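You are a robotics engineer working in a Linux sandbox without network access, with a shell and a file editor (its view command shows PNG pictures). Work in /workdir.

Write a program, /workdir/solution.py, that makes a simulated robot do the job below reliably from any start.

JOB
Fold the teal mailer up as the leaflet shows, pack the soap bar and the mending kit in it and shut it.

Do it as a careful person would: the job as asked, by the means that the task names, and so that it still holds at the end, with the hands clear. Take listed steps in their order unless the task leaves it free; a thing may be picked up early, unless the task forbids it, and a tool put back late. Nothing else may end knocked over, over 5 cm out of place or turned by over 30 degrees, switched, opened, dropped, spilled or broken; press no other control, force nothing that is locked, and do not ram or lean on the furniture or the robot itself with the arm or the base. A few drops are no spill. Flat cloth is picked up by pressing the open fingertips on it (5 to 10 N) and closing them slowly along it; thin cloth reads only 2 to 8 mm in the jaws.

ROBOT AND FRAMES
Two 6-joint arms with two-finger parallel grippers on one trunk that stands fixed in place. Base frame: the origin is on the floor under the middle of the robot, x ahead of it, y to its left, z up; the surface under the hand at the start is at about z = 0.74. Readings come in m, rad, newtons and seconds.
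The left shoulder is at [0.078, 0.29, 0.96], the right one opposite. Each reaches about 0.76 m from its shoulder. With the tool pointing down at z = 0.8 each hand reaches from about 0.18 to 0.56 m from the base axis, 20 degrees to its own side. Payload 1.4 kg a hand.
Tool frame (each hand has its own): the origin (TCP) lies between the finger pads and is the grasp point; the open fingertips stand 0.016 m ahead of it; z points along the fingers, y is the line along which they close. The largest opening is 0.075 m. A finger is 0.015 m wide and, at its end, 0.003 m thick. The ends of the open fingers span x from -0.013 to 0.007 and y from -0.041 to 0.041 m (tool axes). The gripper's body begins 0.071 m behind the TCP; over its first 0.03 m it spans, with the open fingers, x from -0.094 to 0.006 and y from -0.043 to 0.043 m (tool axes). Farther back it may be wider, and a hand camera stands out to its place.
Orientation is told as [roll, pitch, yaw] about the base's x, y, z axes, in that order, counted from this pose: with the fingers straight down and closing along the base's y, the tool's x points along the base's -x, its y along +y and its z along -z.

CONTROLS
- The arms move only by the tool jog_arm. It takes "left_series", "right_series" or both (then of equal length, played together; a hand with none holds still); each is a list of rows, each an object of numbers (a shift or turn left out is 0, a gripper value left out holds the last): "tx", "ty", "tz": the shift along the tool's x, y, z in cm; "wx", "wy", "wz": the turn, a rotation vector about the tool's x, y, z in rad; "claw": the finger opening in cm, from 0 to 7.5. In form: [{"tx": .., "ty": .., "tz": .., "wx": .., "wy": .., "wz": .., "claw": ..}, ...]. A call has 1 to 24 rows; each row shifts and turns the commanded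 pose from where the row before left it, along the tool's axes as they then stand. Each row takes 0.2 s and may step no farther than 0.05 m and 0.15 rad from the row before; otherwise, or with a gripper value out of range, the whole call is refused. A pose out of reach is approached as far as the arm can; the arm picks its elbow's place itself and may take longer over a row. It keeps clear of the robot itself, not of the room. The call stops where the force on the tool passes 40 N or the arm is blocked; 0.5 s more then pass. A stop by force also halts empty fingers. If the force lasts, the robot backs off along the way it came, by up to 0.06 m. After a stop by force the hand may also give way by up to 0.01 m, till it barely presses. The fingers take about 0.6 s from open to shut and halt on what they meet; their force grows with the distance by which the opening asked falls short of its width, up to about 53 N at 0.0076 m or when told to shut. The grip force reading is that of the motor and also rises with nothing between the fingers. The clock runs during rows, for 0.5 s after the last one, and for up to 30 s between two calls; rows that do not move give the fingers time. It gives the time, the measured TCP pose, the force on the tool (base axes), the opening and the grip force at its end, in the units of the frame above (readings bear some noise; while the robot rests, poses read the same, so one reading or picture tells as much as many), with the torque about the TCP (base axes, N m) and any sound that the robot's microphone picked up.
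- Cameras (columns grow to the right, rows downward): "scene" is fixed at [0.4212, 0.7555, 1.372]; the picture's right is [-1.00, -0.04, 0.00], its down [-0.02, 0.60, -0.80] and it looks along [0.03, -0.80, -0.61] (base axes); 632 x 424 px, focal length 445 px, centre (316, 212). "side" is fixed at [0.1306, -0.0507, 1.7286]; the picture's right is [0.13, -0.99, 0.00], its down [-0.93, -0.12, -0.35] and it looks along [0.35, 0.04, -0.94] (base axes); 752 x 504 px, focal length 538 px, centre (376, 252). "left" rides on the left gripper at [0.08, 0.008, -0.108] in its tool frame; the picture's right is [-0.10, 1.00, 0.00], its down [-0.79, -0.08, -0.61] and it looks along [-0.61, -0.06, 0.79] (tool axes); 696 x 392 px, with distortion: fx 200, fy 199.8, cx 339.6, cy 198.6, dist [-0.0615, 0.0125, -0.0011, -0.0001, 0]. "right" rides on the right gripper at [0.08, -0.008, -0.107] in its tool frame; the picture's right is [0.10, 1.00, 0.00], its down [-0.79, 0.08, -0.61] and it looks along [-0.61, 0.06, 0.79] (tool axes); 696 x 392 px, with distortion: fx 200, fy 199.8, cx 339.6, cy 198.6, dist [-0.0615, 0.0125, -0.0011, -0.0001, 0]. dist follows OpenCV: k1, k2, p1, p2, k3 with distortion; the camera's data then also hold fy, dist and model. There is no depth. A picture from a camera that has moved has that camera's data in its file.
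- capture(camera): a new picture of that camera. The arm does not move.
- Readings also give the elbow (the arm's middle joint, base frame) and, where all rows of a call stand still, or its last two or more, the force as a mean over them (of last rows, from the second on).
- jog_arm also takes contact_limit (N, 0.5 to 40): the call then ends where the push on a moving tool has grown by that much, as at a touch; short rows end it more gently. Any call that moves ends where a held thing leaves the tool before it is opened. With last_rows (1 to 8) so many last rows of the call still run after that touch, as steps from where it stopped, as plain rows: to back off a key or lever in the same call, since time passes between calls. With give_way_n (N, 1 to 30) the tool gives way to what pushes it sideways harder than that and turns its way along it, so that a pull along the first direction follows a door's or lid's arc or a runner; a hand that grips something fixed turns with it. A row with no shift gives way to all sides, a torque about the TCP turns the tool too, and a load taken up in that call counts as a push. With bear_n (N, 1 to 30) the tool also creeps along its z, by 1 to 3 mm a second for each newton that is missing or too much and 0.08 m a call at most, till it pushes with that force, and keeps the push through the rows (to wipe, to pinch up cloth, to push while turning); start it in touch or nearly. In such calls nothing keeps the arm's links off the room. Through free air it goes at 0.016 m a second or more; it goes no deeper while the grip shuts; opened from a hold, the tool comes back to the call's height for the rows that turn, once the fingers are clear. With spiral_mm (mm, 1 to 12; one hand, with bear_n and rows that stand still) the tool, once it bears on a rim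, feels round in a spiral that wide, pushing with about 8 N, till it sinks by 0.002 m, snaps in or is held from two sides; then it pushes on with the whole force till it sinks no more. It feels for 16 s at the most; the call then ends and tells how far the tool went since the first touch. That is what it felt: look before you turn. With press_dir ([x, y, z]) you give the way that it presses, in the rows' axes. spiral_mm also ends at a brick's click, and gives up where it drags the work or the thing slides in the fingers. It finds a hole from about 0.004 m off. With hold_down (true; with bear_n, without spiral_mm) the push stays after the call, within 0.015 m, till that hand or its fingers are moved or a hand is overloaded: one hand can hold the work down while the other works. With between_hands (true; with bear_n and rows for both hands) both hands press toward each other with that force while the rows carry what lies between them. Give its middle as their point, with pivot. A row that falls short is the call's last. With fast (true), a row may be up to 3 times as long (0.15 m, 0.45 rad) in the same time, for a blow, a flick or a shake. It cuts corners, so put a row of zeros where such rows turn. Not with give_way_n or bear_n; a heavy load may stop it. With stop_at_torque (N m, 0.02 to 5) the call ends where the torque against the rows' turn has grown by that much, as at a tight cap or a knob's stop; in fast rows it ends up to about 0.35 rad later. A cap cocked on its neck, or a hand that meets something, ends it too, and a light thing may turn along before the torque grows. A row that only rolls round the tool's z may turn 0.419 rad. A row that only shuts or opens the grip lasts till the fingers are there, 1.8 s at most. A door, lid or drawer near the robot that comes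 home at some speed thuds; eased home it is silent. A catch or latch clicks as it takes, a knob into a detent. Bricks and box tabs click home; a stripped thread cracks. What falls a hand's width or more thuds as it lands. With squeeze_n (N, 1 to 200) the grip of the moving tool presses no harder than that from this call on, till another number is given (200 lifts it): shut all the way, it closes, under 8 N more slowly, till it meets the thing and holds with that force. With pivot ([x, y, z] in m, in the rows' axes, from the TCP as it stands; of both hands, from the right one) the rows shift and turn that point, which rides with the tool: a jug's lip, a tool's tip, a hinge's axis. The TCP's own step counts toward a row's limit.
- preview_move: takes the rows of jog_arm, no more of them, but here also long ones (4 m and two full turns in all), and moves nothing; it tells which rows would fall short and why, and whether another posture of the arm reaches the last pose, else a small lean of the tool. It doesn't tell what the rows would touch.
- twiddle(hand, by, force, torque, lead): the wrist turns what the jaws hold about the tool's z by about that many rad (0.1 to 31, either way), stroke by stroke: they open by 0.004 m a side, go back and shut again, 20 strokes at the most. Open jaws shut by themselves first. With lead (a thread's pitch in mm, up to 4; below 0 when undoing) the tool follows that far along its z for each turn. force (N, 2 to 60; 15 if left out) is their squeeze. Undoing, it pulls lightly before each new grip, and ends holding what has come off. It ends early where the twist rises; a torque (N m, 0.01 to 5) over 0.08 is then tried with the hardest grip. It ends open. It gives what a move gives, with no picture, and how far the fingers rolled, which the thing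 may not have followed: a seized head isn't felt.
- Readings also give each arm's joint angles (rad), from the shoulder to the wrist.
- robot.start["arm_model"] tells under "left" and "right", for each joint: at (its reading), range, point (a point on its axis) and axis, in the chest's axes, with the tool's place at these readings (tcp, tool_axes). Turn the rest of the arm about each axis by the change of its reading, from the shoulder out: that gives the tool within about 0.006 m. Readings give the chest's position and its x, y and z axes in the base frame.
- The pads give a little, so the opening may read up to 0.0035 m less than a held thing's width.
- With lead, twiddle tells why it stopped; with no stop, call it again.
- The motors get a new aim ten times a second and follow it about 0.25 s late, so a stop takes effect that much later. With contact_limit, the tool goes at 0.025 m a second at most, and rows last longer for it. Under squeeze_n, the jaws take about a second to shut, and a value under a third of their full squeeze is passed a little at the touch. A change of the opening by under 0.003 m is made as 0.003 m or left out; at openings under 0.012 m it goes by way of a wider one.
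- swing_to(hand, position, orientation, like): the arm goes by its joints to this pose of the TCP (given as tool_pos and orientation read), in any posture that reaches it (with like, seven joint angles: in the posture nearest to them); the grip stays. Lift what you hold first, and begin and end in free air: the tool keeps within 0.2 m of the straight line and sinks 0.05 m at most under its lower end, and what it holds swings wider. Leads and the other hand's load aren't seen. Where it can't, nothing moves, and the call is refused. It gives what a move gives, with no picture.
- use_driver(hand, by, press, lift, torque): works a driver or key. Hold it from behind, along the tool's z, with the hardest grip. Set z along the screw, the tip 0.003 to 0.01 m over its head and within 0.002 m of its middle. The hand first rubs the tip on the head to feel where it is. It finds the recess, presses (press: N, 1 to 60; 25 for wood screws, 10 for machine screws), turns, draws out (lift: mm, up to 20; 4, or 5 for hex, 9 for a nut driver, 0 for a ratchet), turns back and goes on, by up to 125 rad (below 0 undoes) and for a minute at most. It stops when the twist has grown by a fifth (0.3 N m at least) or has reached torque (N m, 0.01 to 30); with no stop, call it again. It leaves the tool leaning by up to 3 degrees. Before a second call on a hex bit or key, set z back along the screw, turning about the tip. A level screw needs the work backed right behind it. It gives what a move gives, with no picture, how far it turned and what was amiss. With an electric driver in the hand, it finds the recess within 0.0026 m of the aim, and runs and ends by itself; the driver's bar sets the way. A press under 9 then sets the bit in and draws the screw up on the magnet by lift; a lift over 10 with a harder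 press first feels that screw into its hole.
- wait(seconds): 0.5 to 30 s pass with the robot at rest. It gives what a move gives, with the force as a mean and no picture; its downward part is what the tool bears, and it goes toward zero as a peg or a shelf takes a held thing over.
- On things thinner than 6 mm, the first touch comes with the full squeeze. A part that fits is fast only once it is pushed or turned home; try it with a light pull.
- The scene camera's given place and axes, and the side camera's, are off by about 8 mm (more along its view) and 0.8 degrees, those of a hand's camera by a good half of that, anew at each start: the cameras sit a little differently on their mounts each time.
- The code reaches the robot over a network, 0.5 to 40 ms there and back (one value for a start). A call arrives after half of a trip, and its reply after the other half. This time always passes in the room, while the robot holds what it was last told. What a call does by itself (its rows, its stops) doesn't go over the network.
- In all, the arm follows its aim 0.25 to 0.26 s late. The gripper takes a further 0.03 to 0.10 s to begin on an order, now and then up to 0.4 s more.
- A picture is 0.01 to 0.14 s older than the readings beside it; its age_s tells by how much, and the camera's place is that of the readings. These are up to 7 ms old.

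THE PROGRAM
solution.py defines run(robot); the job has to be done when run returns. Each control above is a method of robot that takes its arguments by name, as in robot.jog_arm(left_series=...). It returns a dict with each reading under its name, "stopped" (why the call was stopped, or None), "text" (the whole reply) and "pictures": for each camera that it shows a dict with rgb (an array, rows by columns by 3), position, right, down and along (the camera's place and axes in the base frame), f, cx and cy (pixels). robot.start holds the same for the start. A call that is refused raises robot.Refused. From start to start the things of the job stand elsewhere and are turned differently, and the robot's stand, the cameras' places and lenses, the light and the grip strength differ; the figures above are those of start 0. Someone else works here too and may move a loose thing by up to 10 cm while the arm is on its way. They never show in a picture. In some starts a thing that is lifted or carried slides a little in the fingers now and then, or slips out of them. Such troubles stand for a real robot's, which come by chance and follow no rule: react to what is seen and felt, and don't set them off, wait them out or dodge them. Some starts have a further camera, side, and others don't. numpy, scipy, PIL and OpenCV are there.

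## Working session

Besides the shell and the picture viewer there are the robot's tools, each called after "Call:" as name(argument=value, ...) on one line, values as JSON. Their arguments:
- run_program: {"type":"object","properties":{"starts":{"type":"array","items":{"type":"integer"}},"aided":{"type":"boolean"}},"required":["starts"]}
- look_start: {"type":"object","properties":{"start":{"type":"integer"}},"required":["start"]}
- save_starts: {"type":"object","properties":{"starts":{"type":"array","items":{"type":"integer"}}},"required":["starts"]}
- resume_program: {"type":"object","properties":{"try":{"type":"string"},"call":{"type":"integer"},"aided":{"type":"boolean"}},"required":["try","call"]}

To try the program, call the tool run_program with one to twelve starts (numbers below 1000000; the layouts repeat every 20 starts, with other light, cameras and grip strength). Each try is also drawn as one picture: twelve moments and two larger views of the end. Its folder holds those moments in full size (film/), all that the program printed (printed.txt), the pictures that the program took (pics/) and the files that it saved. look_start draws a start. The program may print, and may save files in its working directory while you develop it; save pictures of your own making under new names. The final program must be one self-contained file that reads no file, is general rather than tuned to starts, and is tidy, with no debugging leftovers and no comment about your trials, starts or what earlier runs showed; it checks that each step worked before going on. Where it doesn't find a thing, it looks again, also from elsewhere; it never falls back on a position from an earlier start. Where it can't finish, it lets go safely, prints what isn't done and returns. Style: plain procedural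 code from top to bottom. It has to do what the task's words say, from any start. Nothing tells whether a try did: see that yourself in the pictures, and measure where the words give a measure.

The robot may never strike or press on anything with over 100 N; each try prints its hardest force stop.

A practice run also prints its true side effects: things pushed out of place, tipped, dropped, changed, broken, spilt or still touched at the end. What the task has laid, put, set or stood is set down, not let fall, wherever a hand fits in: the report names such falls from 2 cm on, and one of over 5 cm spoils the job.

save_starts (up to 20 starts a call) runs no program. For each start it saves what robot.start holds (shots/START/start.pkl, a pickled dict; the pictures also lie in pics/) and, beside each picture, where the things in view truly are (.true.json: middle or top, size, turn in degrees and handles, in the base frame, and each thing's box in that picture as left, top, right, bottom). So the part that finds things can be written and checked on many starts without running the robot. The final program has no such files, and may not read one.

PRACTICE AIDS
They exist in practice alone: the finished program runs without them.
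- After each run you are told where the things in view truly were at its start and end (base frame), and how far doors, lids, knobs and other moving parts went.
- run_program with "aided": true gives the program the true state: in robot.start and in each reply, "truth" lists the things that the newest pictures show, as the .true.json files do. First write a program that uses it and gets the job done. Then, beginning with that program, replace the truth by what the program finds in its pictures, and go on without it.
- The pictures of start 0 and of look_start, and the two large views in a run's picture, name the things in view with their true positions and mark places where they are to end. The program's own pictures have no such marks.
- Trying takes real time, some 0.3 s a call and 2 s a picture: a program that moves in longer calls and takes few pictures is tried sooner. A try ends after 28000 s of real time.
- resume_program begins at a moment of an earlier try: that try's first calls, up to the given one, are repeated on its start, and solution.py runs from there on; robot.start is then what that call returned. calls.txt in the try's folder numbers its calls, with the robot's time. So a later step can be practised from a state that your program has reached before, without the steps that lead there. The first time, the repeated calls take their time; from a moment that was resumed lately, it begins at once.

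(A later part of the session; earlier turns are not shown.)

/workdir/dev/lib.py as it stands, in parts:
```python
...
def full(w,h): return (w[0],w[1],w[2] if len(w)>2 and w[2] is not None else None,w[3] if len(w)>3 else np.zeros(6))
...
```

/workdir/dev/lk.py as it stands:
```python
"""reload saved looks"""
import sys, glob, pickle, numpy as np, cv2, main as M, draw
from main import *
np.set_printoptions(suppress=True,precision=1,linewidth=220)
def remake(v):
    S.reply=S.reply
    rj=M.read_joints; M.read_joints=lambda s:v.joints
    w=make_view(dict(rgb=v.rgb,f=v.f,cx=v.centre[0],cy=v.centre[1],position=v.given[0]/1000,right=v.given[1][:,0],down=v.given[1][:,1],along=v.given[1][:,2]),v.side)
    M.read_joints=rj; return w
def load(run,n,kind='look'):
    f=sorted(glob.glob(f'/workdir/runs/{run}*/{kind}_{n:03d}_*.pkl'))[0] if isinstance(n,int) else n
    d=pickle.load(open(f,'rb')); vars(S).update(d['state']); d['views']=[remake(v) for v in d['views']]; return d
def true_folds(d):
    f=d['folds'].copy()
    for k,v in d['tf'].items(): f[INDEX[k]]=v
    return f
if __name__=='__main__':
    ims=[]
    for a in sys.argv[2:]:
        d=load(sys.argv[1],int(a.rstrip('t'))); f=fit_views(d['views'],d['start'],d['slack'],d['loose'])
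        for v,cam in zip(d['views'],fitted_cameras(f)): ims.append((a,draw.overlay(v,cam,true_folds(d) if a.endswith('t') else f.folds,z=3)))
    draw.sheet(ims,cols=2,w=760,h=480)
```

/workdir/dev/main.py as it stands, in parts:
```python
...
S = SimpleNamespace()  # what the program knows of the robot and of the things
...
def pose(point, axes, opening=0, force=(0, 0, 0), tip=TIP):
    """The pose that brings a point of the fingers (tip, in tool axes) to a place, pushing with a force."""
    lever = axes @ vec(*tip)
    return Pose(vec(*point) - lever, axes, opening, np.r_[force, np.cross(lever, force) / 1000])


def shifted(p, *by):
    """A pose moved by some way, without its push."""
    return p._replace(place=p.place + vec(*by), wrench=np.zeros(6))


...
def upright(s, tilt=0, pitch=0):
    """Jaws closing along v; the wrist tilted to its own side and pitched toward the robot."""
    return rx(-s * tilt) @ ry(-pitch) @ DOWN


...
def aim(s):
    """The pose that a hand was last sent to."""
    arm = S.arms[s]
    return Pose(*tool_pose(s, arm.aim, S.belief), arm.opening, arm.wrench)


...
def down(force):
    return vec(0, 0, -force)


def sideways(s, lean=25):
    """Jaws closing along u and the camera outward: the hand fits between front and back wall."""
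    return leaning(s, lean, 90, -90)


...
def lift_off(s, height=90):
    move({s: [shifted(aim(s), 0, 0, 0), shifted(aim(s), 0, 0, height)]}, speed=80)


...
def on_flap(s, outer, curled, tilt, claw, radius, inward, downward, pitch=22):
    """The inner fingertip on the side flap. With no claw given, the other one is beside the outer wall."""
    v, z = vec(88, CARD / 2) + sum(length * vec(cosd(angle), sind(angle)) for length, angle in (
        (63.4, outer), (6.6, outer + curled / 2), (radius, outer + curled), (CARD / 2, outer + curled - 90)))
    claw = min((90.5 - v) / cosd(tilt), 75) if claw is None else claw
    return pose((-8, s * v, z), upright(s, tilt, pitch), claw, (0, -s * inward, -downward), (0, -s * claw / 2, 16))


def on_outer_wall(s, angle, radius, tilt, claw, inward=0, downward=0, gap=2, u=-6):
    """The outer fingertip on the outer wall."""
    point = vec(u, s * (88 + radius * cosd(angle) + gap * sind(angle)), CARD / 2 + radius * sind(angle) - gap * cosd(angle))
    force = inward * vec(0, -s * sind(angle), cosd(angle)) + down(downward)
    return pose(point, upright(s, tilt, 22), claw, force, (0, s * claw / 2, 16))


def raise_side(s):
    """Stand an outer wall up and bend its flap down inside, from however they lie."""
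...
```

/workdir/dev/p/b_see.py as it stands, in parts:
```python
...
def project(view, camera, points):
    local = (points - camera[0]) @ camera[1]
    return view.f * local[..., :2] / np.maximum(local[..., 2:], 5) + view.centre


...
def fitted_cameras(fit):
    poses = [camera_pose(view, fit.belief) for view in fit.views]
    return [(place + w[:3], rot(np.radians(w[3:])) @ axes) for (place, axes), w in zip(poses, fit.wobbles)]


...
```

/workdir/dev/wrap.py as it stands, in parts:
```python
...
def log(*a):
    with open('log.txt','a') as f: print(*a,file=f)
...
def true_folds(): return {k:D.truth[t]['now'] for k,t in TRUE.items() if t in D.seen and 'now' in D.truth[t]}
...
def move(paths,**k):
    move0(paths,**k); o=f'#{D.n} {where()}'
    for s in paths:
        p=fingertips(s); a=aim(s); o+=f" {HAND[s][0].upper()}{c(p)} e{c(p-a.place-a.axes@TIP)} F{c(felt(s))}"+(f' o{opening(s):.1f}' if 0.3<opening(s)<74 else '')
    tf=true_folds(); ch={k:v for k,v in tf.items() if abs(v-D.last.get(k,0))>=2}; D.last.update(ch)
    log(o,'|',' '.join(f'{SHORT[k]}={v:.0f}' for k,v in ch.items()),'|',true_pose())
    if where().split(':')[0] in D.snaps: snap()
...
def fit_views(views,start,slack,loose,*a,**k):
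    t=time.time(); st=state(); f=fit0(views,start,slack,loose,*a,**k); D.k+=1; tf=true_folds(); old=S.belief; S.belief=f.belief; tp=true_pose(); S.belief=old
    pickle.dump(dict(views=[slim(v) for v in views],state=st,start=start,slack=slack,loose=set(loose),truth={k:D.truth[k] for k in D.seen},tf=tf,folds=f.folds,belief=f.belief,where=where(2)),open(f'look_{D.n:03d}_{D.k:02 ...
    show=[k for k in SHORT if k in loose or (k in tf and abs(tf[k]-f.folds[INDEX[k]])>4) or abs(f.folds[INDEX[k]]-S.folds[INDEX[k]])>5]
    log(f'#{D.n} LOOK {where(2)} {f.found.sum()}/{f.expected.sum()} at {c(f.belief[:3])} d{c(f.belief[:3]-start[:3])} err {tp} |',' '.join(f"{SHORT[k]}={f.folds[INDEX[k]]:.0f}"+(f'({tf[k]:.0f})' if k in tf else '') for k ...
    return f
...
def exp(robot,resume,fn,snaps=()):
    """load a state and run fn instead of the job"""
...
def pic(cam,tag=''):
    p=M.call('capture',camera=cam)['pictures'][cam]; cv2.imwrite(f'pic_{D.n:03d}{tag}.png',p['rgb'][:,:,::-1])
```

View /workdir/v/t.png

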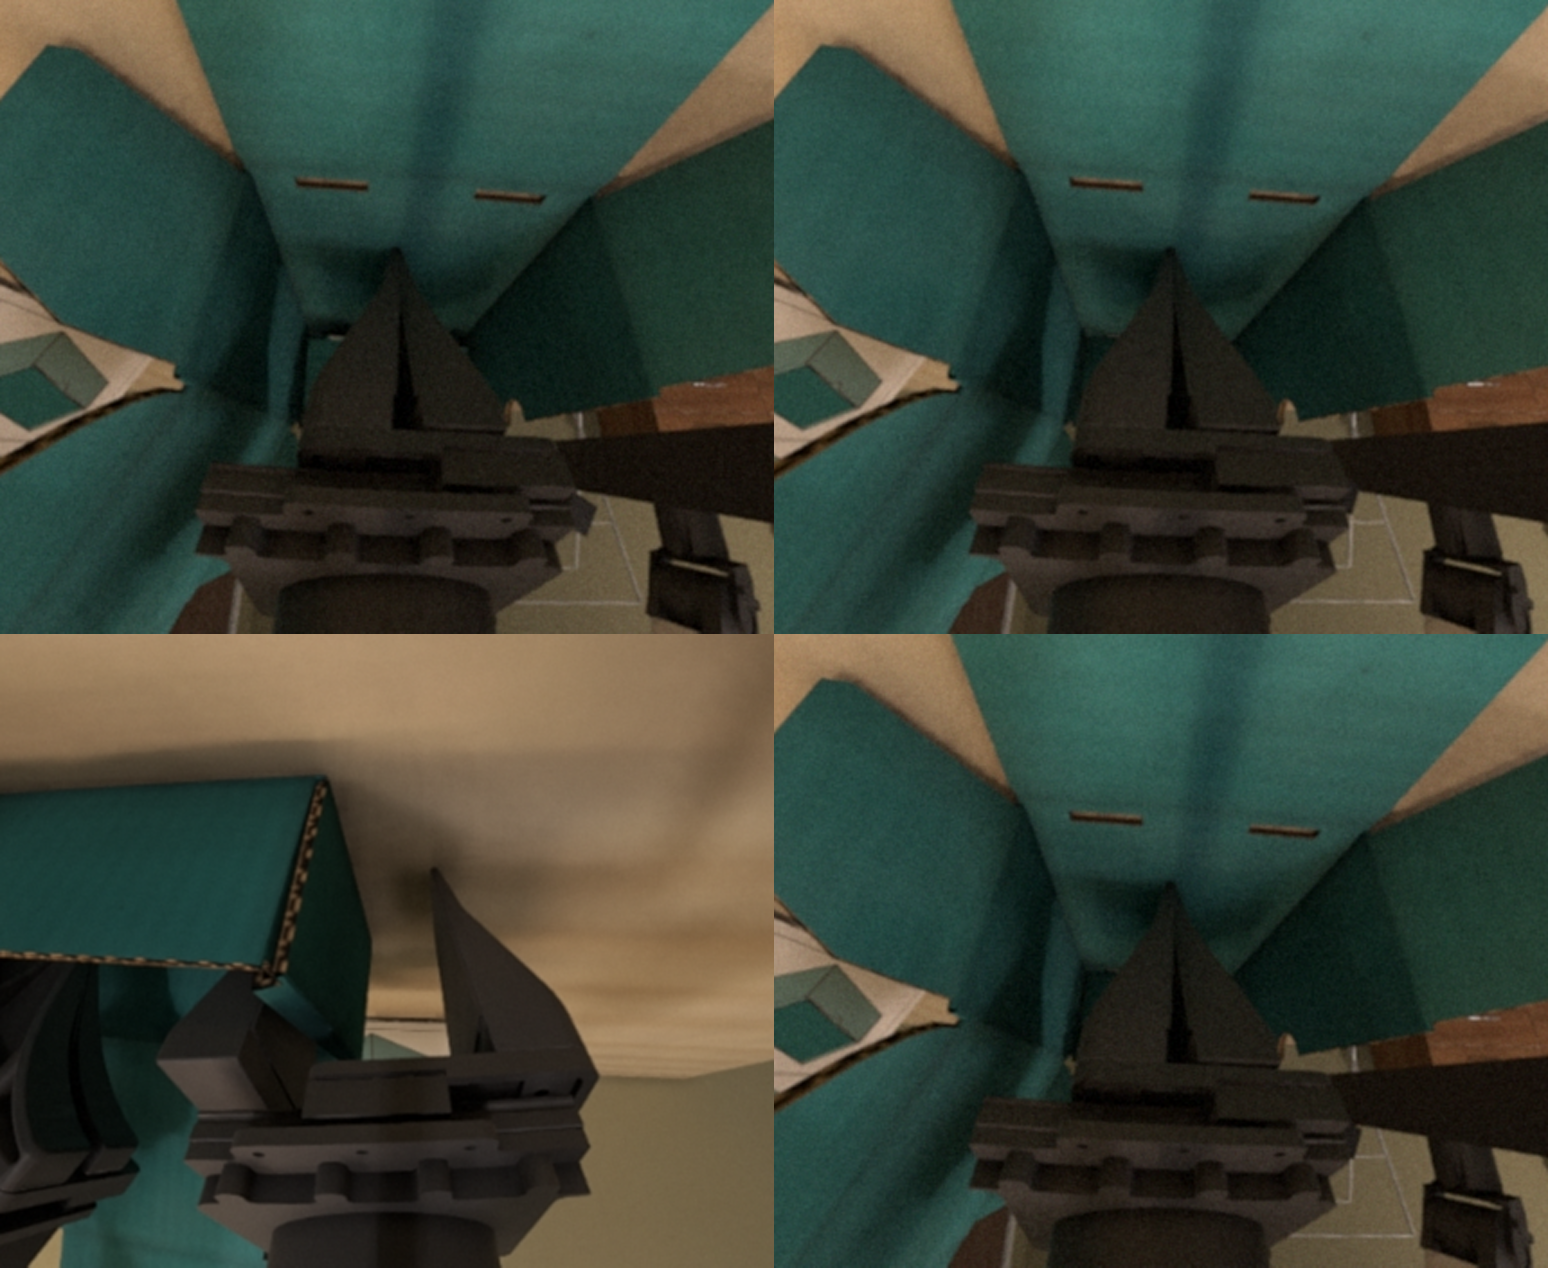

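```bash
cd /workdir/dev; cat > t4.py <<'E'
from lk import *
import glob
ims=[]
for f in sorted(glob.glob('/workdir/runs/084_start5/look_016_0*.pkl'))[:4]:
    d=load(None,f); fit=fit_views(d['views'],d['start'],d['slack'],d['loose'])
    for v,cam in zip(d['views'],fitted_cameras(fit)):
        s=v.side
        U,V=np.meshgrid(np.arange(-60,60,0.125),np.arange(70,95,0.125))
        p=project(v,cam,np.stack([U,s*V,np.full(U.shape,3.)],-1)).astype(np.float32)
        im=cv2.remap(v.rgb,p[...,0],p[...,1],cv2.INTER_CUBIC)[:,:,::-1].copy()
        for y in (78,80,82,84,86,88): cv2.line(im,(0,int((y-70)*8)),(60,int((y-70)*8)),(255,255,255),1); cv2.line(im,(440,int((y-70)*8)),(520,int((y-70)*8)),(255,255,255),1)
        ims.append(im); print(s,cam[0])
cv2.imwrite('/workdir/v/t.png',np.vstack([np.hstack(ims[i:i+2]) for i in range(0,8,2)]))
E
python t4.py
```

```text
1 [-53.9 173.7 214.2]
-1 [ -76.2 -125.1  213.5]
1 [103.2 265.6 183.5]
-1 [  53.3 -251.8  184.6]
1 [-15.4 214.9 194.7]
-1 [ -50.9 -170.6  199.9]
1 [ 24.3 133.7 217.8]
-1 [  9.  -96.3 221.4]
```

View /workdir/v/t.png

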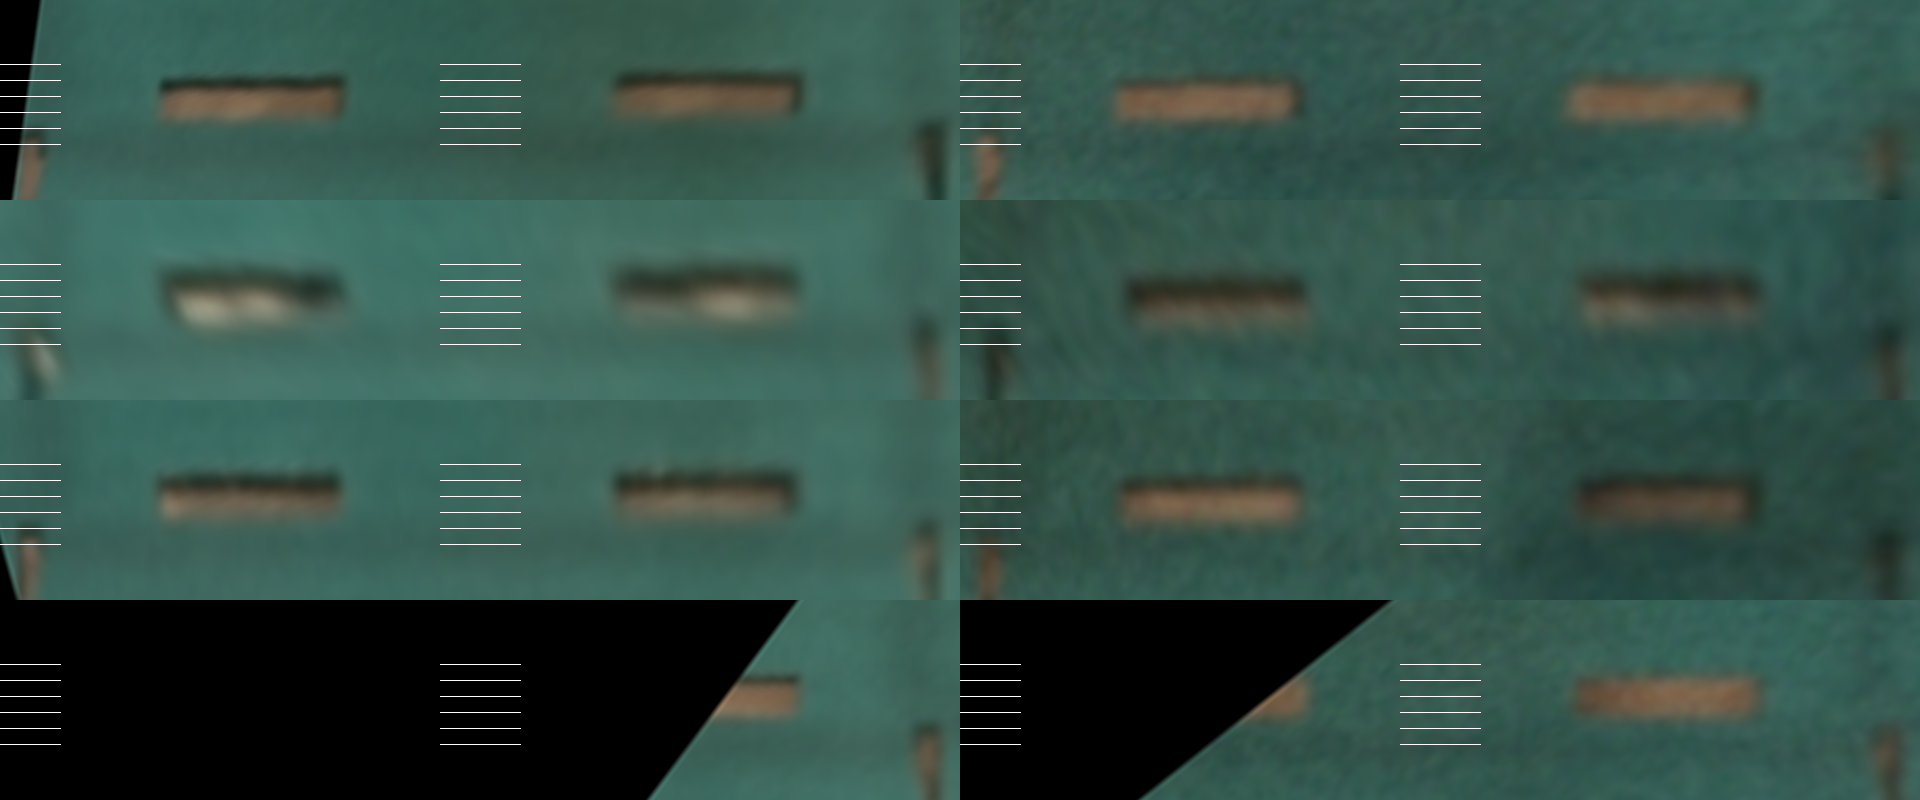

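```bash
cd /workdir; cat > solution.py <<'E'
import sys; sys.path.insert(0,'/workdir/dev')
from wrap import *
import main as M
def run(robot):
    def fn():
        s=1
        M.raise_side(s)
        def push(c,claw,out,dn,tilt=6,r=53):
            return on_flap(s,90,c,tilt,claw,r,-out,dn)
        M.move({s:[on_flap(s,90,150,8,None,53,1.5,4)]},speed=20,rest=1)
        M.move({s:[push(158,42,2,2,0)]},speed=20,rest=1)
        for c,o,t in ((162,4,-5),(166,5,-8),(170,6,-8),(175,7,-8),(180,7,-8),(180,8,-8),(180,9,-8),(180,11,-8)):
            M.move({s:[push(c,45,o,1,t)]},speed=20,rest=1)
            if S.clicks: break
        pic('left')
        M.move({s:[push(180,45,6,3,-8)]},speed=20,rest=1)
        M.move({s:[push(180,45,2,2,-8)]},speed=20,rest=1)
        M.move({s:[push(170,45,0,0,-8)]},speed=20,rest=1)
    exp(robot,'084_start5/look_175_78.pkl',fn)
E
```

```text
(no output)
```

Call:
resume_program(try="runs/084_start5", call=175, aided=true)

```text
start 5: the program ran to its end; ended at 342 s after 17 calls; force stops 0; side effects: mailer is still touched; mailer left inner is still touched; picture: runs/086_start5/film.png
truly, at the start (base frame, m): teal mailer middle [0.294, -0.078, 0.741], turned -84.0 degrees; soap bar middle [0.379, 0.27, 0.749], turned -45.0 degrees; teal mailer inside top [0.298, -0.077, 0.743], turned -84.0 degrees; mending kit middle [0.303, -0.382, 0.749], turned -108.0 degrees; teal mailer left outer wall middle [0.282, 0.042, 0.741], turned to -0.0 degrees (shut 90.0, open 0.0); teal mailer left wall top middle [0.278, 0.077, 0.741], turned to 0.0 degrees (shut 90.0, open 0.0); teal mailer left front ear middle [0.199, 0.022, 0.741], turned to -0.0 degrees (shut 90.0, open 0.0); teal mailer left inner wall middle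 [0.275, 0.111, 0.741], turned to 0.0 degrees (shut 90.0, open 0.0); teal mailer left back ear middle [0.367, 0.039, 0.741], turned to 0.0 degrees (shut 90.0, open 0.0); teal mailer front wall middle [0.209, -0.086, 0.741], turned to 0.0 degrees (shut 90.0, open 0.0); teal mailer back wall middle [0.379, -0.069, 0.741], turned to -0.0 degrees (shut 90.0, open 0.0); teal mailer right wall top middle [0.309, -0.232, 0.741], turned to 0.0 degrees (shut 90.0, open 0.0); teal mailer right inner wall middle [0.313, -0.266, 0.741], turned to 0.0 degrees (shut 90.0, open 0.0); teal mailer right outer wall middle [0.306, -0.197, 0.741], turned to -0.0 degrees (shut 90.0, open 0.0); teal mailer left lid wing middle [0.452, 0.039, 0.741], turned to 0.0 degrees (shut 90.0, open 0.0); teal mailer right front ear middle [0.221, -0.194, 0.741], turned to -0.0 degrees (shut 90.0, open 0.0)
truly, at the end (base frame, m): teal mailer middle [0.429, 0.004, 0.741], turned -92.0 degrees; soap bar middle [0.381, 0.345, 0.749], turned 2.0 degrees; mending kit middle [0.303, -0.382, 0.749], turned -108.0 degrees; teal mailer left outer wall middle [0.431, 0.093, 0.773], turned to 89.2 degrees (shut 90.0, open 0.0); teal mailer left inner wall middle [0.431, 0.081, 0.776], turned to 95.2 degrees (shut 90.0, open 0.0); teal mailer left front ear middle [0.399, 0.09, 0.773], turned to 89.4 degrees (shut 90.0, open 0.0); teal mailer left wall top middle [0.431, 0.09, 0.805], turned to 75.7 degrees (shut 90.0, open 0.0); teal mailer left back ear middle [0.464, 0.088, 0.773], turned to 89.4 degrees (shut 90.0, open 0.0); teal mailer right outer wall middle [0.425, -0.116, 0.742], turned to 0.6 degrees (shut 90.0, open 0.0); teal mailer back wall middle [0.485, 0.002, 0.773], turned to 86.0 degrees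 (shut 90.0, open 0.0); teal mailer front wall middle [0.373, 0.006, 0.773], turned to 86.8 degrees (shut 90.0, open 0.0); teal mailer right back ear middle [0.496, -0.102, 0.77], turned to -38.6 degrees (shut 90.0, open 0.0); teal mailer right front ear middle [0.355, -0.097, 0.771], turned to -38.8 degrees (shut 90.0, open 0.0); teal mailer right wall top middle [0.424, -0.151, 0.743], turned to 10.7 degrees (shut 90.0, open 0.0); teal mailer left lid wing middle [0.504, 0.101, 0.856], turned to 21.2 degrees (shut 90.0, open 0.0); teal mailer lid middle [0.509, 0.002, 0.852], turned to -20.2 degrees (shut 90.0, open 0.0)
truly, parts that move: teal mailer left outer wall turns from 90 (shut) to 0 (open) degrees: -0 at the start, -0 to 90.4 on the way, 89.2 at the end; teal mailer left wall top turns from 90 (shut) to 0 (open) degrees: 0 at the start, 0 to 98.6 on the way, 75.7 at the end; teal mailer left front ear turns from 90 (shut) to 0 (open) degrees: -0 at the start, -0 to 90.2 on the way, 89.4 at the end; teal mailer left inner wall turns from 90 (shut) to 0 (open) degrees: 0 at the start, 0 to 95.2 on the way, 95.2 at the end; teal mailer left back ear turns from 90 (shut) to 0 (open) degrees: 0 at the start, 0 to 90.7 on the way, 89.4 at the end; teal mailer front wall turns from 90 (shut) to 0 (open) degrees: 0 at the start, 0 to 86.9 on the way, 86.8 at the end; teal mailer back wall turns from 90 (shut) to 0 (open) degrees: -0 at the start, -0 to 86 on the way, 86 at the end; teal mailer right wall top turns from 90 (shut) to 0 (open) degrees: 0 at the start, 0 to 10.8 on the way, 10.7 at the end
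```

```bash
cd /workdir/runs; cut -c1-170 086*/log.txt
```

```text
#176 raise_side:1158 L-10,209,10 e-2,1,-1 F0,0,0 | F=87 B=86 lid=-20 Lo=4 Lt=15 Li=3 Lbe=91 Rt=11 Rfe=-39 Rbe=-39 | -1,5,1,1
#177 raise_side:1159 L-12,72,87 e-4,-3,5 F1,-2,-1 o65.1 | Lo=90 Lt=29 Li=9 Lfe=90 Lw=22 | -1,5,1,1
#178 raise_side:1160 L-10,69,21 e-2,0,-1 F0,-2,-4 o43.5 | Lt=99 Li=42 | -1,5,1,1
#179  L-11,72,15 e-3,0,-4 F-1,-1,-2 o35.4 | Li=54 | -1,5,1,1
#180  L-11,84,13 e-3,3,-4 F-1,2,0 o42.7 | Li=61 | -1,5,1,1
#181  L-11,88,15 e-3,2,-3 F0,4,0 o45.9 | Li=64 | -1,5,1,1
#182  L-11,89,16 e-3,0,-2 F0,5,0 o46.2 |  | -1,5,1,1
#183  L-11,91,16 e-3,-2,0 F0,7,-1 o46.2 |  | -1,5,1,1
#184  L-11,91,16 e-3,-6,1 F0,8,-2 o46.4 | Lt=97 | -1,5,1,1
#185  L-11,92,16 e-3,-10,1 F1,9,-2 o46.4 |  | 0,5,1,1
#186  L-11,93,16 e-3,-9,1 F0,10,-1 o46.4 | Li=67 | 0,5,1,1
#187  L-11,99,16 e-3,-3,1 F0,10,0 o46.4 | Lt=82 Li=86 | 0,5,1,1
#188  L-10,103,17 e-2,0,2 F0,11,0 o46.4 | Lt=76 Li=94 | 0,6,1,1
#190  L-11,101,17 e-3,-1,2 F0,7,-2 o46.2 |  | 0,6,1,1
#191  L-10,98,17 e-2,-4,2 F0,3,-1 o45.9 |  | 0,6,1,1
#192  L-10,92,16 e-2,-1,0 F0,0,0 o45.6 |  | 0,6,1,1
== end call 192 t=342 real=53 clicks=0
```

```bash
cd /workdir; cat > solution.py <<'E'
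import sys; sys.path.insert(0,'/workdir/dev')
from wrap import *
import main as M
def run(robot):
    def fn():
        s=1
        def astride(claw, downward=2, tilt=2):
            return on_outer_wall(s, 90, 9, tilt, claw, 0, downward, u=-2)
        def g(): log('   grip',S.reply['left_grip_force'],true_folds().get(('top',s)),true_folds().get(('inner',s)),true_folds().get(('outer',s)))
        M.raise_side(s)
        M.move({s: [on_flap(s, 90, 157, 8, None, 53, 1.5, 4), astride(26, 2, 4)]}, speed=20, turn=0.3, rest=1); g()
        M.move({s: [astride(20,1),astride(15,0)]}, speed=20, turn=0.3, rest=2); g()
        for f in (7,12,16,22,14,9,6,4,2):
            M.move({s: astride(9,0)._replace(opening=0)}, rest=4,squeeze_n=f); g()
            if S.clicks: break
        M.move({s: astride(16,0)}, rest=2,squeeze_n=200); g()
    exp(robot,'084_start5/look_175_78.pkl',fn)
E
```

```text
(no output)
```

Call:
resume_program(try="runs/084_start5", call=175, aided=true)

```text
start 5: the program ran to its end; ended at 347 s after 16 calls; force stops 0; side effects: mailer is still touched; picture: runs/087_start5/film.png
truly, at the start (base frame, m): teal mailer middle [0.294, -0.078, 0.741], turned -84.0 degrees; soap bar middle [0.379, 0.27, 0.749], turned -45.0 degrees; teal mailer inside top [0.298, -0.077, 0.743], turned -84.0 degrees; mending kit middle [0.303, -0.382, 0.749], turned -108.0 degrees; teal mailer left outer wall middle [0.282, 0.042, 0.741], turned to -0.0 degrees (shut 90.0, open 0.0); teal mailer left wall top middle [0.278, 0.077, 0.741], turned to 0.0 degrees (shut 90.0, open 0.0); teal mailer left front ear middle [0.199, 0.022, 0.741], turned to -0.0 degrees (shut 90.0, open 0.0); teal mailer left inner wall middle [0.275, 0.111, 0.741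], turned to 0.0 degrees (shut 90.0, open 0.0); teal mailer left back ear middle [0.367, 0.039, 0.741], turned to 0.0 degrees (shut 90.0, open 0.0); teal mailer front wall middle [0.209, -0.086, 0.741], turned to 0.0 degrees (shut 90.0, open 0.0); teal mailer back wall middle [0.379, -0.069, 0.741], turned to -0.0 degrees (shut 90.0, open 0.0); teal mailer right wall top middle [0.309, -0.232, 0.741], turned to 0.0 degrees (shut 90.0, open 0.0); teal mailer right inner wall middle [0.313, -0.266, 0.741], turned to 0.0 degrees (shut 90.0, open 0.0); teal mailer right outer wall middle [0.306, -0.197, 0.741], turned to -0.0 degrees (shut 90.0, open 0.0); teal mailer left lid wing middle [0.452, 0.039, 0.741], turned to 0.0 degrees (shut 90.0, open 0.0); teal mailer right front ear middle [0.221, -0.194, 0.741], turned to -0.0 degrees (shut 90.0, open 0.0)
truly, at the end (base frame, m): teal mailer middle [0.429, 0.003, 0.741], turned -92.0 degrees; soap bar middle [0.381, 0.345, 0.749], turned 2.0 degrees; mending kit middle [0.303, -0.382, 0.749], turned -108.0 degrees; teal mailer left outer wall middle [0.431, 0.091, 0.773], turned to 89.8 degrees (shut 90.0, open 0.0); teal mailer left inner wall middle [0.431, 0.084, 0.776], turned to 109.2 degrees (shut 90.0, open 0.0); teal mailer left front ear middle [0.399, 0.089, 0.773], turned to 89.5 degrees (shut 90.0, open 0.0); teal mailer left back ear middle [0.464, 0.087, 0.773], turned to 89.5 degrees (shut 90.0, open 0.0); teal mailer left wall top middle [0.431, 0.088, 0.806], turned to 69.4 degrees (shut 90.0, open 0.0); teal mailer back wall middle [0.485, 0.001, 0.773], turned to 85.9 degrees (shut 90.0, open 0.0); teal mailer right outer wall middle [0.425, -0.117, 0.742], turned to 0.1 degrees (shut 90.0, open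 0.0); teal mailer front wall middle [0.373, 0.005, 0.773], turned to 86.8 degrees (shut 90.0, open 0.0); teal mailer right back ear middle [0.497, -0.103, 0.77], turned to -38.6 degrees (shut 90.0, open 0.0); teal mailer right front ear middle [0.355, -0.098, 0.771], turned to -38.8 degrees (shut 90.0, open 0.0); teal mailer right wall top middle [0.424, -0.152, 0.742], turned to 10.8 degrees (shut 90.0, open 0.0); teal mailer left lid wing middle [0.505, 0.1, 0.855], turned to 17.5 degrees (shut 90.0, open 0.0); teal mailer lid middle [0.509, 0.001, 0.852], turned to -20.0 degrees (shut 90.0, open 0.0)
truly, parts that move: teal mailer left outer wall turns from 90 (shut) to 0 (open) degrees: -0 at the start, -0 to 90.4 on the way, 89.8 at the end; teal mailer left wall top turns from 90 (shut) to 0 (open) degrees: 0 at the start, 0 to 98.4 on the way, 69.4 at the end; teal mailer left front ear turns from 90 (shut) to 0 (open) degrees: -0 at the start, -0 to 90.4 on the way, 89.5 at the end; teal mailer left inner wall turns from 90 (shut) to 0 (open) degrees: 0 at the start, 0 to 109.8 on the way, 109.2 at the end; teal mailer left back ear turns from 90 (shut) to 0 (open) degrees: 0 at the start, 0 to 90.7 on the way, 89.5 at the end; teal mailer front wall turns from 90 (shut) to 0 (open) degrees: 0 at the start, 0 to 86.9 on the way, 86.8 at the end; teal mailer back wall turns from 90 (shut) to 0 (open) degrees: -0 at the start, -0 to 86 on the way, 85.9 at the end; teal mailer right wall top turns from 90 (shut) to 0 (open) degrees: 0 at the start, 0 to 10.8 on the way, 10.8 at the end
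```

```bash
cd /workdir/runs; cut -c1-170 087*/log.txt
```

```text
#176 raise_side:1158 L-10,209,10 e-2,1,-1 F0,0,0 | F=87 B=86 lid=-20 Lo=4 Lt=15 Li=3 Lbe=91 Rt=11 Rfe=-39 Rbe=-39 | -1,5,1,1
#177 raise_side:1159 L-12,72,87 e-4,-3,4 F1,-2,-1 o65.1 | Lo=90 Lt=29 Li=9 Lfe=90 Lw=22 | -1,5,1,1
#178 raise_side:1160 L-10,69,21 e-2,0,-1 F0,-2,-4 o43.5 | Lt=98 Li=43 | -1,5,1,1
#179  L-10,76,13 e-8,-1,2 F2,0,-4 o26.5 | Li=64 Lw=20 | -1,5,1,1
   grip 9.8 97.0 64.4 89.1
#180 !  stopped in row 4 (left hand): the held thing left the tool; the commanded pose is now the measured one
#181  L-9,84,13 e-7,2,2 F1,0,-2 o13.8 | Lt=71 Li=104 | 0,5,1,1
   grip 6.9 70.9 103.7 89.5
#182  L-8,85,13 e-6,-1,3 F1,0,-2 o13.8 |  | 0,5,1,1
   grip 6.8 70.8 103.9 89.5
#183  L-8,86,13 e-6,0,2 F1,0,-2 o10.8 | Li=108 | 0,5,1,1
   grip 7.0 69.6 108.4 89.8
#184  L-8,86,13 e-7,1,2 F1,0,-2 o9.2 |  | 0,5,1,1
   grip 18.6 70.3 109.8 89.9
#185  L-8,86,13 e-7,1,2 F1,0,-2 o9.2 |  | 0,5,1,1
   grip 18.4 70.3 109.8 89.9
#186  L-8,86,13 e-7,1,2 F1,0,-2 o9.2 |  | 0,5,1,1
   grip 18.1 70.3 109.8 89.9
#187  L-8,86,13 e-6,1,2 F1,0,-2 o9.2 |  | 0,5,1,1
   grip 18.4 70.3 109.8 89.9
#188  L-8,86,13 e-6,1,2 F1,0,-2 o9.2 |  | 0,5,1,1
   grip 18.8 70.3 109.8 89.9
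#189  L-8,86,13 e-6,1,2 F1,0,-2 o9.2 |  | 0,5,1,1
   grip 18.5 70.3 109.7 89.9
#190  L-8,86,13 e-6,1,2 F1,0,-2 o9.2 |  | 0,5,1,1
   grip 18.6 70.4 109.7 89.9
#191  L-6,85,10 e-4,3,-1 F1,0,0 o16.2 | Lw=18 | 0,5,1,1
   grip 0.1 69.4 109.2 89.8
== end call 191 t=347 real=77 clicks=0
```

```bash
cd /workdir; cat > solution.py <<'E'
import sys; sys.path.insert(0,'/workdir/dev')
from wrap import *
import main as M
def run(robot):
    def fn():
        s=1
        def astride(claw, downward=2, tilt=2):
            return on_outer_wall(s, 90, 9, tilt, claw, 0, downward, u=-2)
        def inner(claw,out,dn,z=13):
            return pose((-6,s*80,z),upright(s,0,22),claw,(0,s*out,-dn),(0,-s*max(claw,9)/2,16))
        def g(): log('   grip',S.reply['left_grip_force'],true_folds().get(('top',s)),true_folds().get(('inner',s)),true_folds().get(('outer',s)))
        M.raise_side(s)
        M.move({s: [on_flap(s, 90, 157, 8, None, 53, 1.5, 4), astride(26, 2, 4),astride(20,1),astride(15,0)]}, speed=20, turn=0.3, rest=1); g()
        M.move({s: inner(0,0,0)}, rest=3); g()
        M.move({s: inner(0,10,4)}, rest=1); g()
        M.move({s: inner(14,10,4)}, rest=2); g()
        M.move({s: inner(20,10,4)}, rest=2); g()
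        M.move({s: inner(20,10,8)}, rest=2); g()
        M.move({s: inner(20,10,12)}, rest=2); g()
        M.move({s: inner(20,5,8)}, rest=2); g()
        M.move({s: inner(20,0,0)}, rest=2); g()
    exp(robot,'084_start5/look_175_78.pkl',fn)
E
```

```text
(no output)
```

Call:
resume_program(try="runs/084_start5", call=175, aided=true)

```text
start 5: the program ran to its end; ended at 342 s after 13 calls; force stops 0; side effects: mailer is still touched; picture: runs/088_start5/film.png
truly, at the start (base frame, m): teal mailer middle [0.294, -0.078, 0.741], turned -84.0 degrees; soap bar middle [0.379, 0.27, 0.749], turned -45.0 degrees; teal mailer inside top [0.298, -0.077, 0.743], turned -84.0 degrees; mending kit middle [0.303, -0.382, 0.749], turned -108.0 degrees; teal mailer left outer wall middle [0.282, 0.042, 0.741], turned to -0.0 degrees (shut 90.0, open 0.0); teal mailer left wall top middle [0.278, 0.077, 0.741], turned to 0.0 degrees (shut 90.0, open 0.0); teal mailer left front ear middle [0.199, 0.022, 0.741], turned to -0.0 degrees (shut 90.0, open 0.0); teal mailer left inner wall middle [0.275, 0.111, 0.741], turned to 0.0 degrees (shut 90.0, open 0.0); teal mailer left back ear middle [0.367, 0.039, 0.741], turned to 0.0 degrees (shut 90.0, open 0.0); teal mailer front wall middle [0.209, -0.086, 0.741], turned to 0.0 degrees (shut 90.0, open 0.0); teal mailer back wall middle [0.379, -0.069, 0.741], turned to -0.0 degrees (shut 90.0, open 0.0); teal mailer right wall top middle [0.309, -0.232, 0.741], turned to 0.0 degrees (shut 90.0, open 0.0); teal mailer right inner wall middle [0.313, -0.266, 0.741], turned to 0.0 degrees (shut 90.0, open 0.0); teal mailer right outer wall middle [0.306, -0.197, 0.741], turned to -0.0 degrees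 (shut 90.0, open 0.0); teal mailer left lid wing middle [0.452, 0.039, 0.741], turned to 0.0 degrees (shut 90.0, open 0.0); teal mailer right front ear middle [0.221, -0.194, 0.741], turned to -0.0 degrees (shut 90.0, open 0.0)
truly, at the end (base frame, m): teal mailer middle [0.428, 0.004, 0.741], turned -92.0 degrees; soap bar middle [0.381, 0.345, 0.749], turned 2.0 degrees; teal mailer inside top [0.432, 0.004, 0.743], turned -92.0 degrees; mending kit middle [0.303, -0.382, 0.749], turned -108.0 degrees; teal mailer left outer wall middle [0.431, 0.092, 0.773], turned to 89.6 degrees (shut 90.0, open 0.0); teal mailer left inner wall middle [0.431, 0.085, 0.775], turned to 99.3 degrees (shut 90.0, open 0.0); teal mailer left front ear middle [0.399, 0.09, 0.773], turned to 89.5 degrees (shut 90.0, open 0.0); teal mailer left back ear middle [0.463, 0.088, 0.773], turned to 89.5 degrees (shut 90.0, open 0.0); teal mailer left wall top middle [0.431, 0.089, 0.805], turned to 79.9 degrees (shut 90.0, open 0.0); teal mailer right outer wall middle [0.425, -0.116, 0.742], turned to 0.1 degrees (shut 90.0, open 0.0); teal mailer back wall middle [0.485, 0.002, 0.773], turned to 85.9 degrees (shut 90.0, open 0.0); teal mailer front wall middle [0.373, 0.006, 0.773], turned to 86.6 degrees (shut 90.0, open 0.0); teal mailer right back ear middle [0.497, -0.102, 0.77], turned to -38.6 degrees (shut 90.0, open 0.0); teal mailer right front ear middle [0.355, -0.098, 0.771], turned to -38.8 degrees (shut 90.0, open 0.0); teal mailer right wall top middle [0.424, -0.151, 0.742], turned to 10.7 degrees (shut 90.0, open 0.0); teal mailer left lid wing middle [0.504, 0.101, 0.856], turned to 19.6 degrees (shut 90.0, open 0.0)
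truly, parts that move: teal mailer left outer wall turns from 90 (shut) to 0 (open) degrees: -0 at the start, -0 to 90.4 on the way, 89.6 at the end; teal mailer left wall top turns from 90 (shut) to 0 (open) degrees: 0 at the start, 0 to 98.4 on the way, 79.9 at the end; teal mailer left front ear turns from 90 (shut) to 0 (open) degrees: -0 at the start, -0 to 90.4 on the way, 89.5 at the end; teal mailer left inner wall turns from 90 (shut) to 0 (open) degrees: 0 at the start, 0 to 110.3 on the way, 99.3 at the end; teal mailer left back ear turns from 90 (shut) to 0 (open) degrees: 0 at the start, 0 to 90.7 on the way, 89.5 at the end; teal mailer front wall turns from 90 (shut) to 0 (open) degrees: 0 at the start, 0 to 86.9 on the way, 86.6 at the end; teal mailer back wall turns from 90 (shut) to 0 (open) degrees: -0 at the start, -0 to 85.9 on the way, 85.9 at the end; teal mailer right wall top turns from 90 (shut) to 0 (open) degrees: 0 at the start, 0 to 10.8 on the way, 10.7 at the end
```

```bash
cd /workdir/runs; cut -c1-170 088*/log.txt
```

```text
#176 raise_side:1158 L-10,209,10 e-2,1,-1 F0,0,0 | F=87 B=86 lid=-20 Lo=4 Lt=15 Li=3 Lbe=91 Rt=11 Rfe=-39 Rbe=-39 | -1,5,1,1
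#177 raise_side:1159 L-12,72,87 e-4,-3,5 F1,-2,-2 o65.1 | Lo=90 Lt=29 Li=9 Lfe=90 Lw=22 | -1,5,1,1
#178 raise_side:1160 L-10,69,22 e-2,0,0 F0,-3,-6 o43.5 | Lt=98 Li=42 | -1,5,1,1
#179 !  stopped in row 8 (left hand): the held thing left the tool; the commanded pose is now the measured one
#180  L-9,84,14 e-7,1,3 F2,0,-3 o13.8 | Lt=71 Li=104 Lw=20 | 0,5,1,1
   grip 5.7 70.8 103.8 89.5
#181  L-10,85,14 e-4,0,1 F1,0,0 o8.4 | Li=110 | -1,5,1,1
   grip 57.3 69.8 110.3 90.0
#182  L-10,92,13 e-4,7,0 F0,10,-4 o8.4 |  | -1,5,1,1
   grip 57.1 70.2 109.9 89.9
#183  L-9,96,11 e-3,9,-2 F0,9,-3 o15.1 | Lt=76 Li=104 | -1,6,1,1
   grip 4.9 76.5 103.8 89.7
#184  L-9,99,10 e-3,9,-3 F0,9,-3 o21.1 |  | -1,6,1,1
   grip 4.3 77.8 102.5 89.7
#185  L-10,99,9 e-4,9,-4 F-1,10,-6 o21.1 | Lt=79 Li=102 | -1,6,1,1
   grip 4.7 78.8 101.5 89.7
#186  L-10,99,5 e-4,9,-8 F-2,10,-8 o21.1 |  | -1,6,1,1
   grip 4.6 79.8 100.5 89.7
#187  L-10,97,5 e-4,7,-8 F-1,5,-4 o20.5 |  | -1,6,1,1
   grip 2.7 80.1 100.2 89.7
#188  L-9,92,7 e-3,2,-6 F-1,0,3 o20.3 | Li=99 | -1,6,1,1
   grip 0.0 79.9 99.3 89.6
== end call 188 t=342 real=49 clicks=0
```

```bash
cd /workdir; cat > solution.py <<'E'
import sys; sys.path.insert(0,'/workdir/dev')
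from wrap import *
import main as M
def run(robot):
    def fn():
        s=1
        def astride(claw, downward=2, tilt=2):
            return on_outer_wall(s, 90, 12, tilt, claw, 0, downward, u=-2)
        def inner(claw,out,dn,z=16):
            return pose((-6,s*80,z),upright(s,0,22),claw,(0,s*out,-dn),(0,-s*max(claw,9)/2,16))
        def g(): log('   grip',S.reply['left_grip_force'],true_folds().get(('top',s)),true_folds().get(('inner',s)),true_folds().get(('outer',s)))
        M.raise_side(s)
        M.move({s: [on_flap(s, 90, 157, 8, None, 50, 1.5, 3), astride(26, 1, 4),astride(20,1),astride(15,0)]}, speed=20, turn=0.3, rest=1); g()
        M.move({s: inner(0,0,0)}, rest=3); g()
        M.move({s: inner(0,12,6)}, rest=1); g()
        M.move({s: inner(15,12,6)}, rest=2); g()
        M.move({s: inner(18,12,10)}, rest=2); g()
        M.move({s: inner(18,12,14)}, rest=2); g()
        M.move({s: inner(18,4,4)}, rest=1); g()
        M.move({s: [inner(18,0,0),astride(30,0)]}, rest=2); g()
        M.move({s: shifted(aim(s), 0, 0, 90)}); g()
        top = pose((0, s * 84, 67), sideways(s, 25), 50, tip=(-3, 0, 16))
        M.move({s: [shifted(top, -10, s * 25, 45), shifted(top, 0, 0, 12)]})
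        for force in (3,6,9,12,15,18):
            if S.clicks < 2:
                M.move({s: [top._replace(wrench=np.r_[down(force), 0, 0, 0])]}, speed=40, rest=1); g()
        lift_off(s, 45); g()
    exp(robot,'084_start5/look_175_78.pkl',fn)
E
```

```text
(no output)
```

Call:
resume_program(try="runs/084_start5", call=175, aided=true)

```text
start 5: the program ran to its end; ended at 339 s after 10 calls; force stops 0; side effects: mailer is still touched; picture: runs/089_start5/film.png
truly, at the start (base frame, m): teal mailer middle [0.294, -0.078, 0.741], turned -84.0 degrees; soap bar middle [0.379, 0.27, 0.749], turned -45.0 degrees; teal mailer inside top [0.298, -0.077, 0.743], turned -84.0 degrees; mending kit middle [0.303, -0.382, 0.749], turned -108.0 degrees; teal mailer left outer wall middle [0.282, 0.042, 0.741], turned to -0.0 degrees (shut 90.0, open 0.0); teal mailer left wall top middle [0.278, 0.077, 0.741], turned to 0.0 degrees (shut 90.0, open 0.0); teal mailer left front ear middle [0.199, 0.022, 0.741], turned to -0.0 degrees (shut 90.0, open 0.0); teal mailer left inner wall middle [0.275, 0.111, 0.741], turned to 0.0 degrees (shut 90.0, open 0.0); teal mailer left back ear middle [0.367, 0.039, 0.741], turned to 0.0 degrees (shut 90.0, open 0.0); teal mailer front wall middle [0.209, -0.086, 0.741], turned to 0.0 degrees (shut 90.0, open 0.0); teal mailer back wall middle [0.379, -0.069, 0.741], turned to -0.0 degrees (shut 90.0, open 0.0); teal mailer right wall top middle [0.309, -0.232, 0.741], turned to 0.0 degrees (shut 90.0, open 0.0); teal mailer right inner wall middle [0.313, -0.266, 0.741], turned to 0.0 degrees (shut 90.0, open 0.0); teal mailer right outer wall middle [0.306, -0.197, 0.741], turned to -0.0 degrees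 (shut 90.0, open 0.0); teal mailer left lid wing middle [0.452, 0.039, 0.741], turned to 0.0 degrees (shut 90.0, open 0.0); teal mailer right front ear middle [0.221, -0.194, 0.741], turned to -0.0 degrees (shut 90.0, open 0.0)
truly, at the end (base frame, m): teal mailer middle [0.429, 0.004, 0.741], turned -92.0 degrees; soap bar middle [0.381, 0.345, 0.749], turned 2.0 degrees; teal mailer inside top [0.433, 0.004, 0.743], turned -92.0 degrees; mending kit middle [0.303, -0.382, 0.749], turned -108.0 degrees; teal mailer left outer wall middle [0.431, 0.093, 0.773], turned to 89.6 degrees (shut 90.0, open 0.0); teal mailer left inner wall middle [0.431, 0.086, 0.775], turned to 100.0 degrees (shut 90.0, open 0.0); teal mailer left front ear middle [0.399, 0.09, 0.773], turned to 89.5 degrees (shut 90.0, open 0.0); teal mailer left back ear middle [0.464, 0.088, 0.773], turned to 89.5 degrees (shut 90.0, open 0.0); teal mailer left wall top middle [0.431, 0.089, 0.805], turned to 79.3 degrees (shut 90.0, open 0.0); teal mailer right outer wall middle [0.425, -0.116, 0.742], turned to 0.1 degrees (shut 90.0, open 0.0); teal mailer back wall middle [0.485, 0.003, 0.773], turned to 85.9 degrees (shut 90.0, open 0.0); teal mailer front wall middle [0.373, 0.006, 0.773], turned to 85.8 degrees (shut 90.0, open 0.0); teal mailer right back ear middle [0.497, -0.101, 0.77], turned to -38.6 degrees (shut 90.0, open 0.0); teal mailer right front ear middle [0.355, -0.097, 0.77], turned to -38.8 degrees (shut 90.0, open 0.0); teal mailer right wall top middle [0.424, -0.15, 0.742], turned to 10.7 degrees (shut 90.0, open 0.0); teal mailer left lid wing middle [0.505, 0.101, 0.856], turned to 19.6 degrees (shut 90.0, open 0.0)
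truly, parts that move: teal mailer left outer wall turns from 90 (shut) to 0 (open) degrees: -0 at the start, -0 to 90.4 on the way, 89.6 at the end; teal mailer left wall top turns from 90 (shut) to 0 (open) degrees: 0 at the start, 0 to 98.5 on the way, 79.3 at the end; teal mailer left front ear turns from 90 (shut) to 0 (open) degrees: -0 at the start, -0 to 90.7 on the way, 89.5 at the end; teal mailer left inner wall turns from 90 (shut) to 0 (open) degrees: 0 at the start, 0 to 111.7 on the way, 100 at the end; teal mailer left back ear turns from 90 (shut) to 0 (open) degrees: 0 at the start, 0 to 90.7 on the way, 89.5 at the end; teal mailer front wall turns from 90 (shut) to 0 (open) degrees: 0 at the start, 0 to 86.9 on the way, 85.8 at the end; teal mailer back wall turns from 90 (shut) to 0 (open) degrees: -0 at the start, -0 to 85.9 on the way, 85.9 at the end; teal mailer right wall top turns from 90 (shut) to 0 (open) degrees: 0 at the start, 0 to 10.8 on the way, 10.7 at the end
```

```bash
cd /workdir/runs; cut -c1-170 089*/log.txt
```

```text
#176 raise_side:1158 L-10,209,10 e-2,1,-1 F0,0,0 | F=87 B=86 lid=-20 Lo=4 Lt=15 Li=3 Lbe=91 Rt=11 Rfe=-39 Rbe=-39 | -1,5,1,1
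#177 raise_side:1159 L-12,72,87 e-4,-3,5 F1,-2,-2 o65.1 | Lo=90 Lt=29 Li=9 Lfe=90 Lw=22 | -1,5,1,1
#178 raise_side:1160 L-10,68,21 e-2,-1,-1 F0,-2,-4 o45.4 | Lt=98 Li=40 | -1,5,1,1
#179 !  stopped in row 8 (left hand): the held thing left the tool; the commanded pose is now the measured one
#180  L-9,84,17 e-7,1,4 F2,0,-3 o14.0 | Lt=72 Li=102 | 0,5,1,1
   grip 6.9 71.6 102.3 89.4
#181  L-9,85,17 e-3,0,1 F0,0,0 o8.4 | Lt=68 Li=112 | -1,5,1,1
   grip 56.9 68.4 111.7 90.0
#182  L-9,93,16 e-3,8,0 F0,11,-6 o8.4 |  | -1,5,1,1
   grip 56.7 68.8 111.3 90.0
#183  L-9,97,13 e-3,9,-3 F-1,11,-5 o16.2 | Lt=76 Li=104 | -1,6,1,1
   grip 5.8 76.4 103.8 89.7
#184  L-9,98,12 e-3,9,-4 F-1,12,-8 o16.5 |  | -1,6,1,1
   grip 5.2 77.6 102.7 89.7
#185 !  stopped in row 4 (left hand): the arm was blocked (hand on something outside); the commanded pose is now the measured one
TROUBLE a move was cut short (stopped in row 4 (left hand): the arm was blocked (hand on something outside); the commanded pose is now the measured one)
== end call 185 t=339 real=47 clicks=0
```

```bash
cd /workdir; python - <<'E'
s=open('solution.py').read()
a=s.index("        M.move({s: inner(0,12,6)}"); b=s.index("        M.move({s: [inner(18,0,0)")
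s=s[:a]+"""        M.move({s: inner(0,9,5)}, rest=1); g()
        M.move({s: [inner(15,9,5),inner(18,8,7)]}, rest=2); g()
        M.move({s: inner(18,3,3)}, rest=1); g()
"""+s[b:]
open('solution.py','w').write(s)
E
```

```text
(no output)
```

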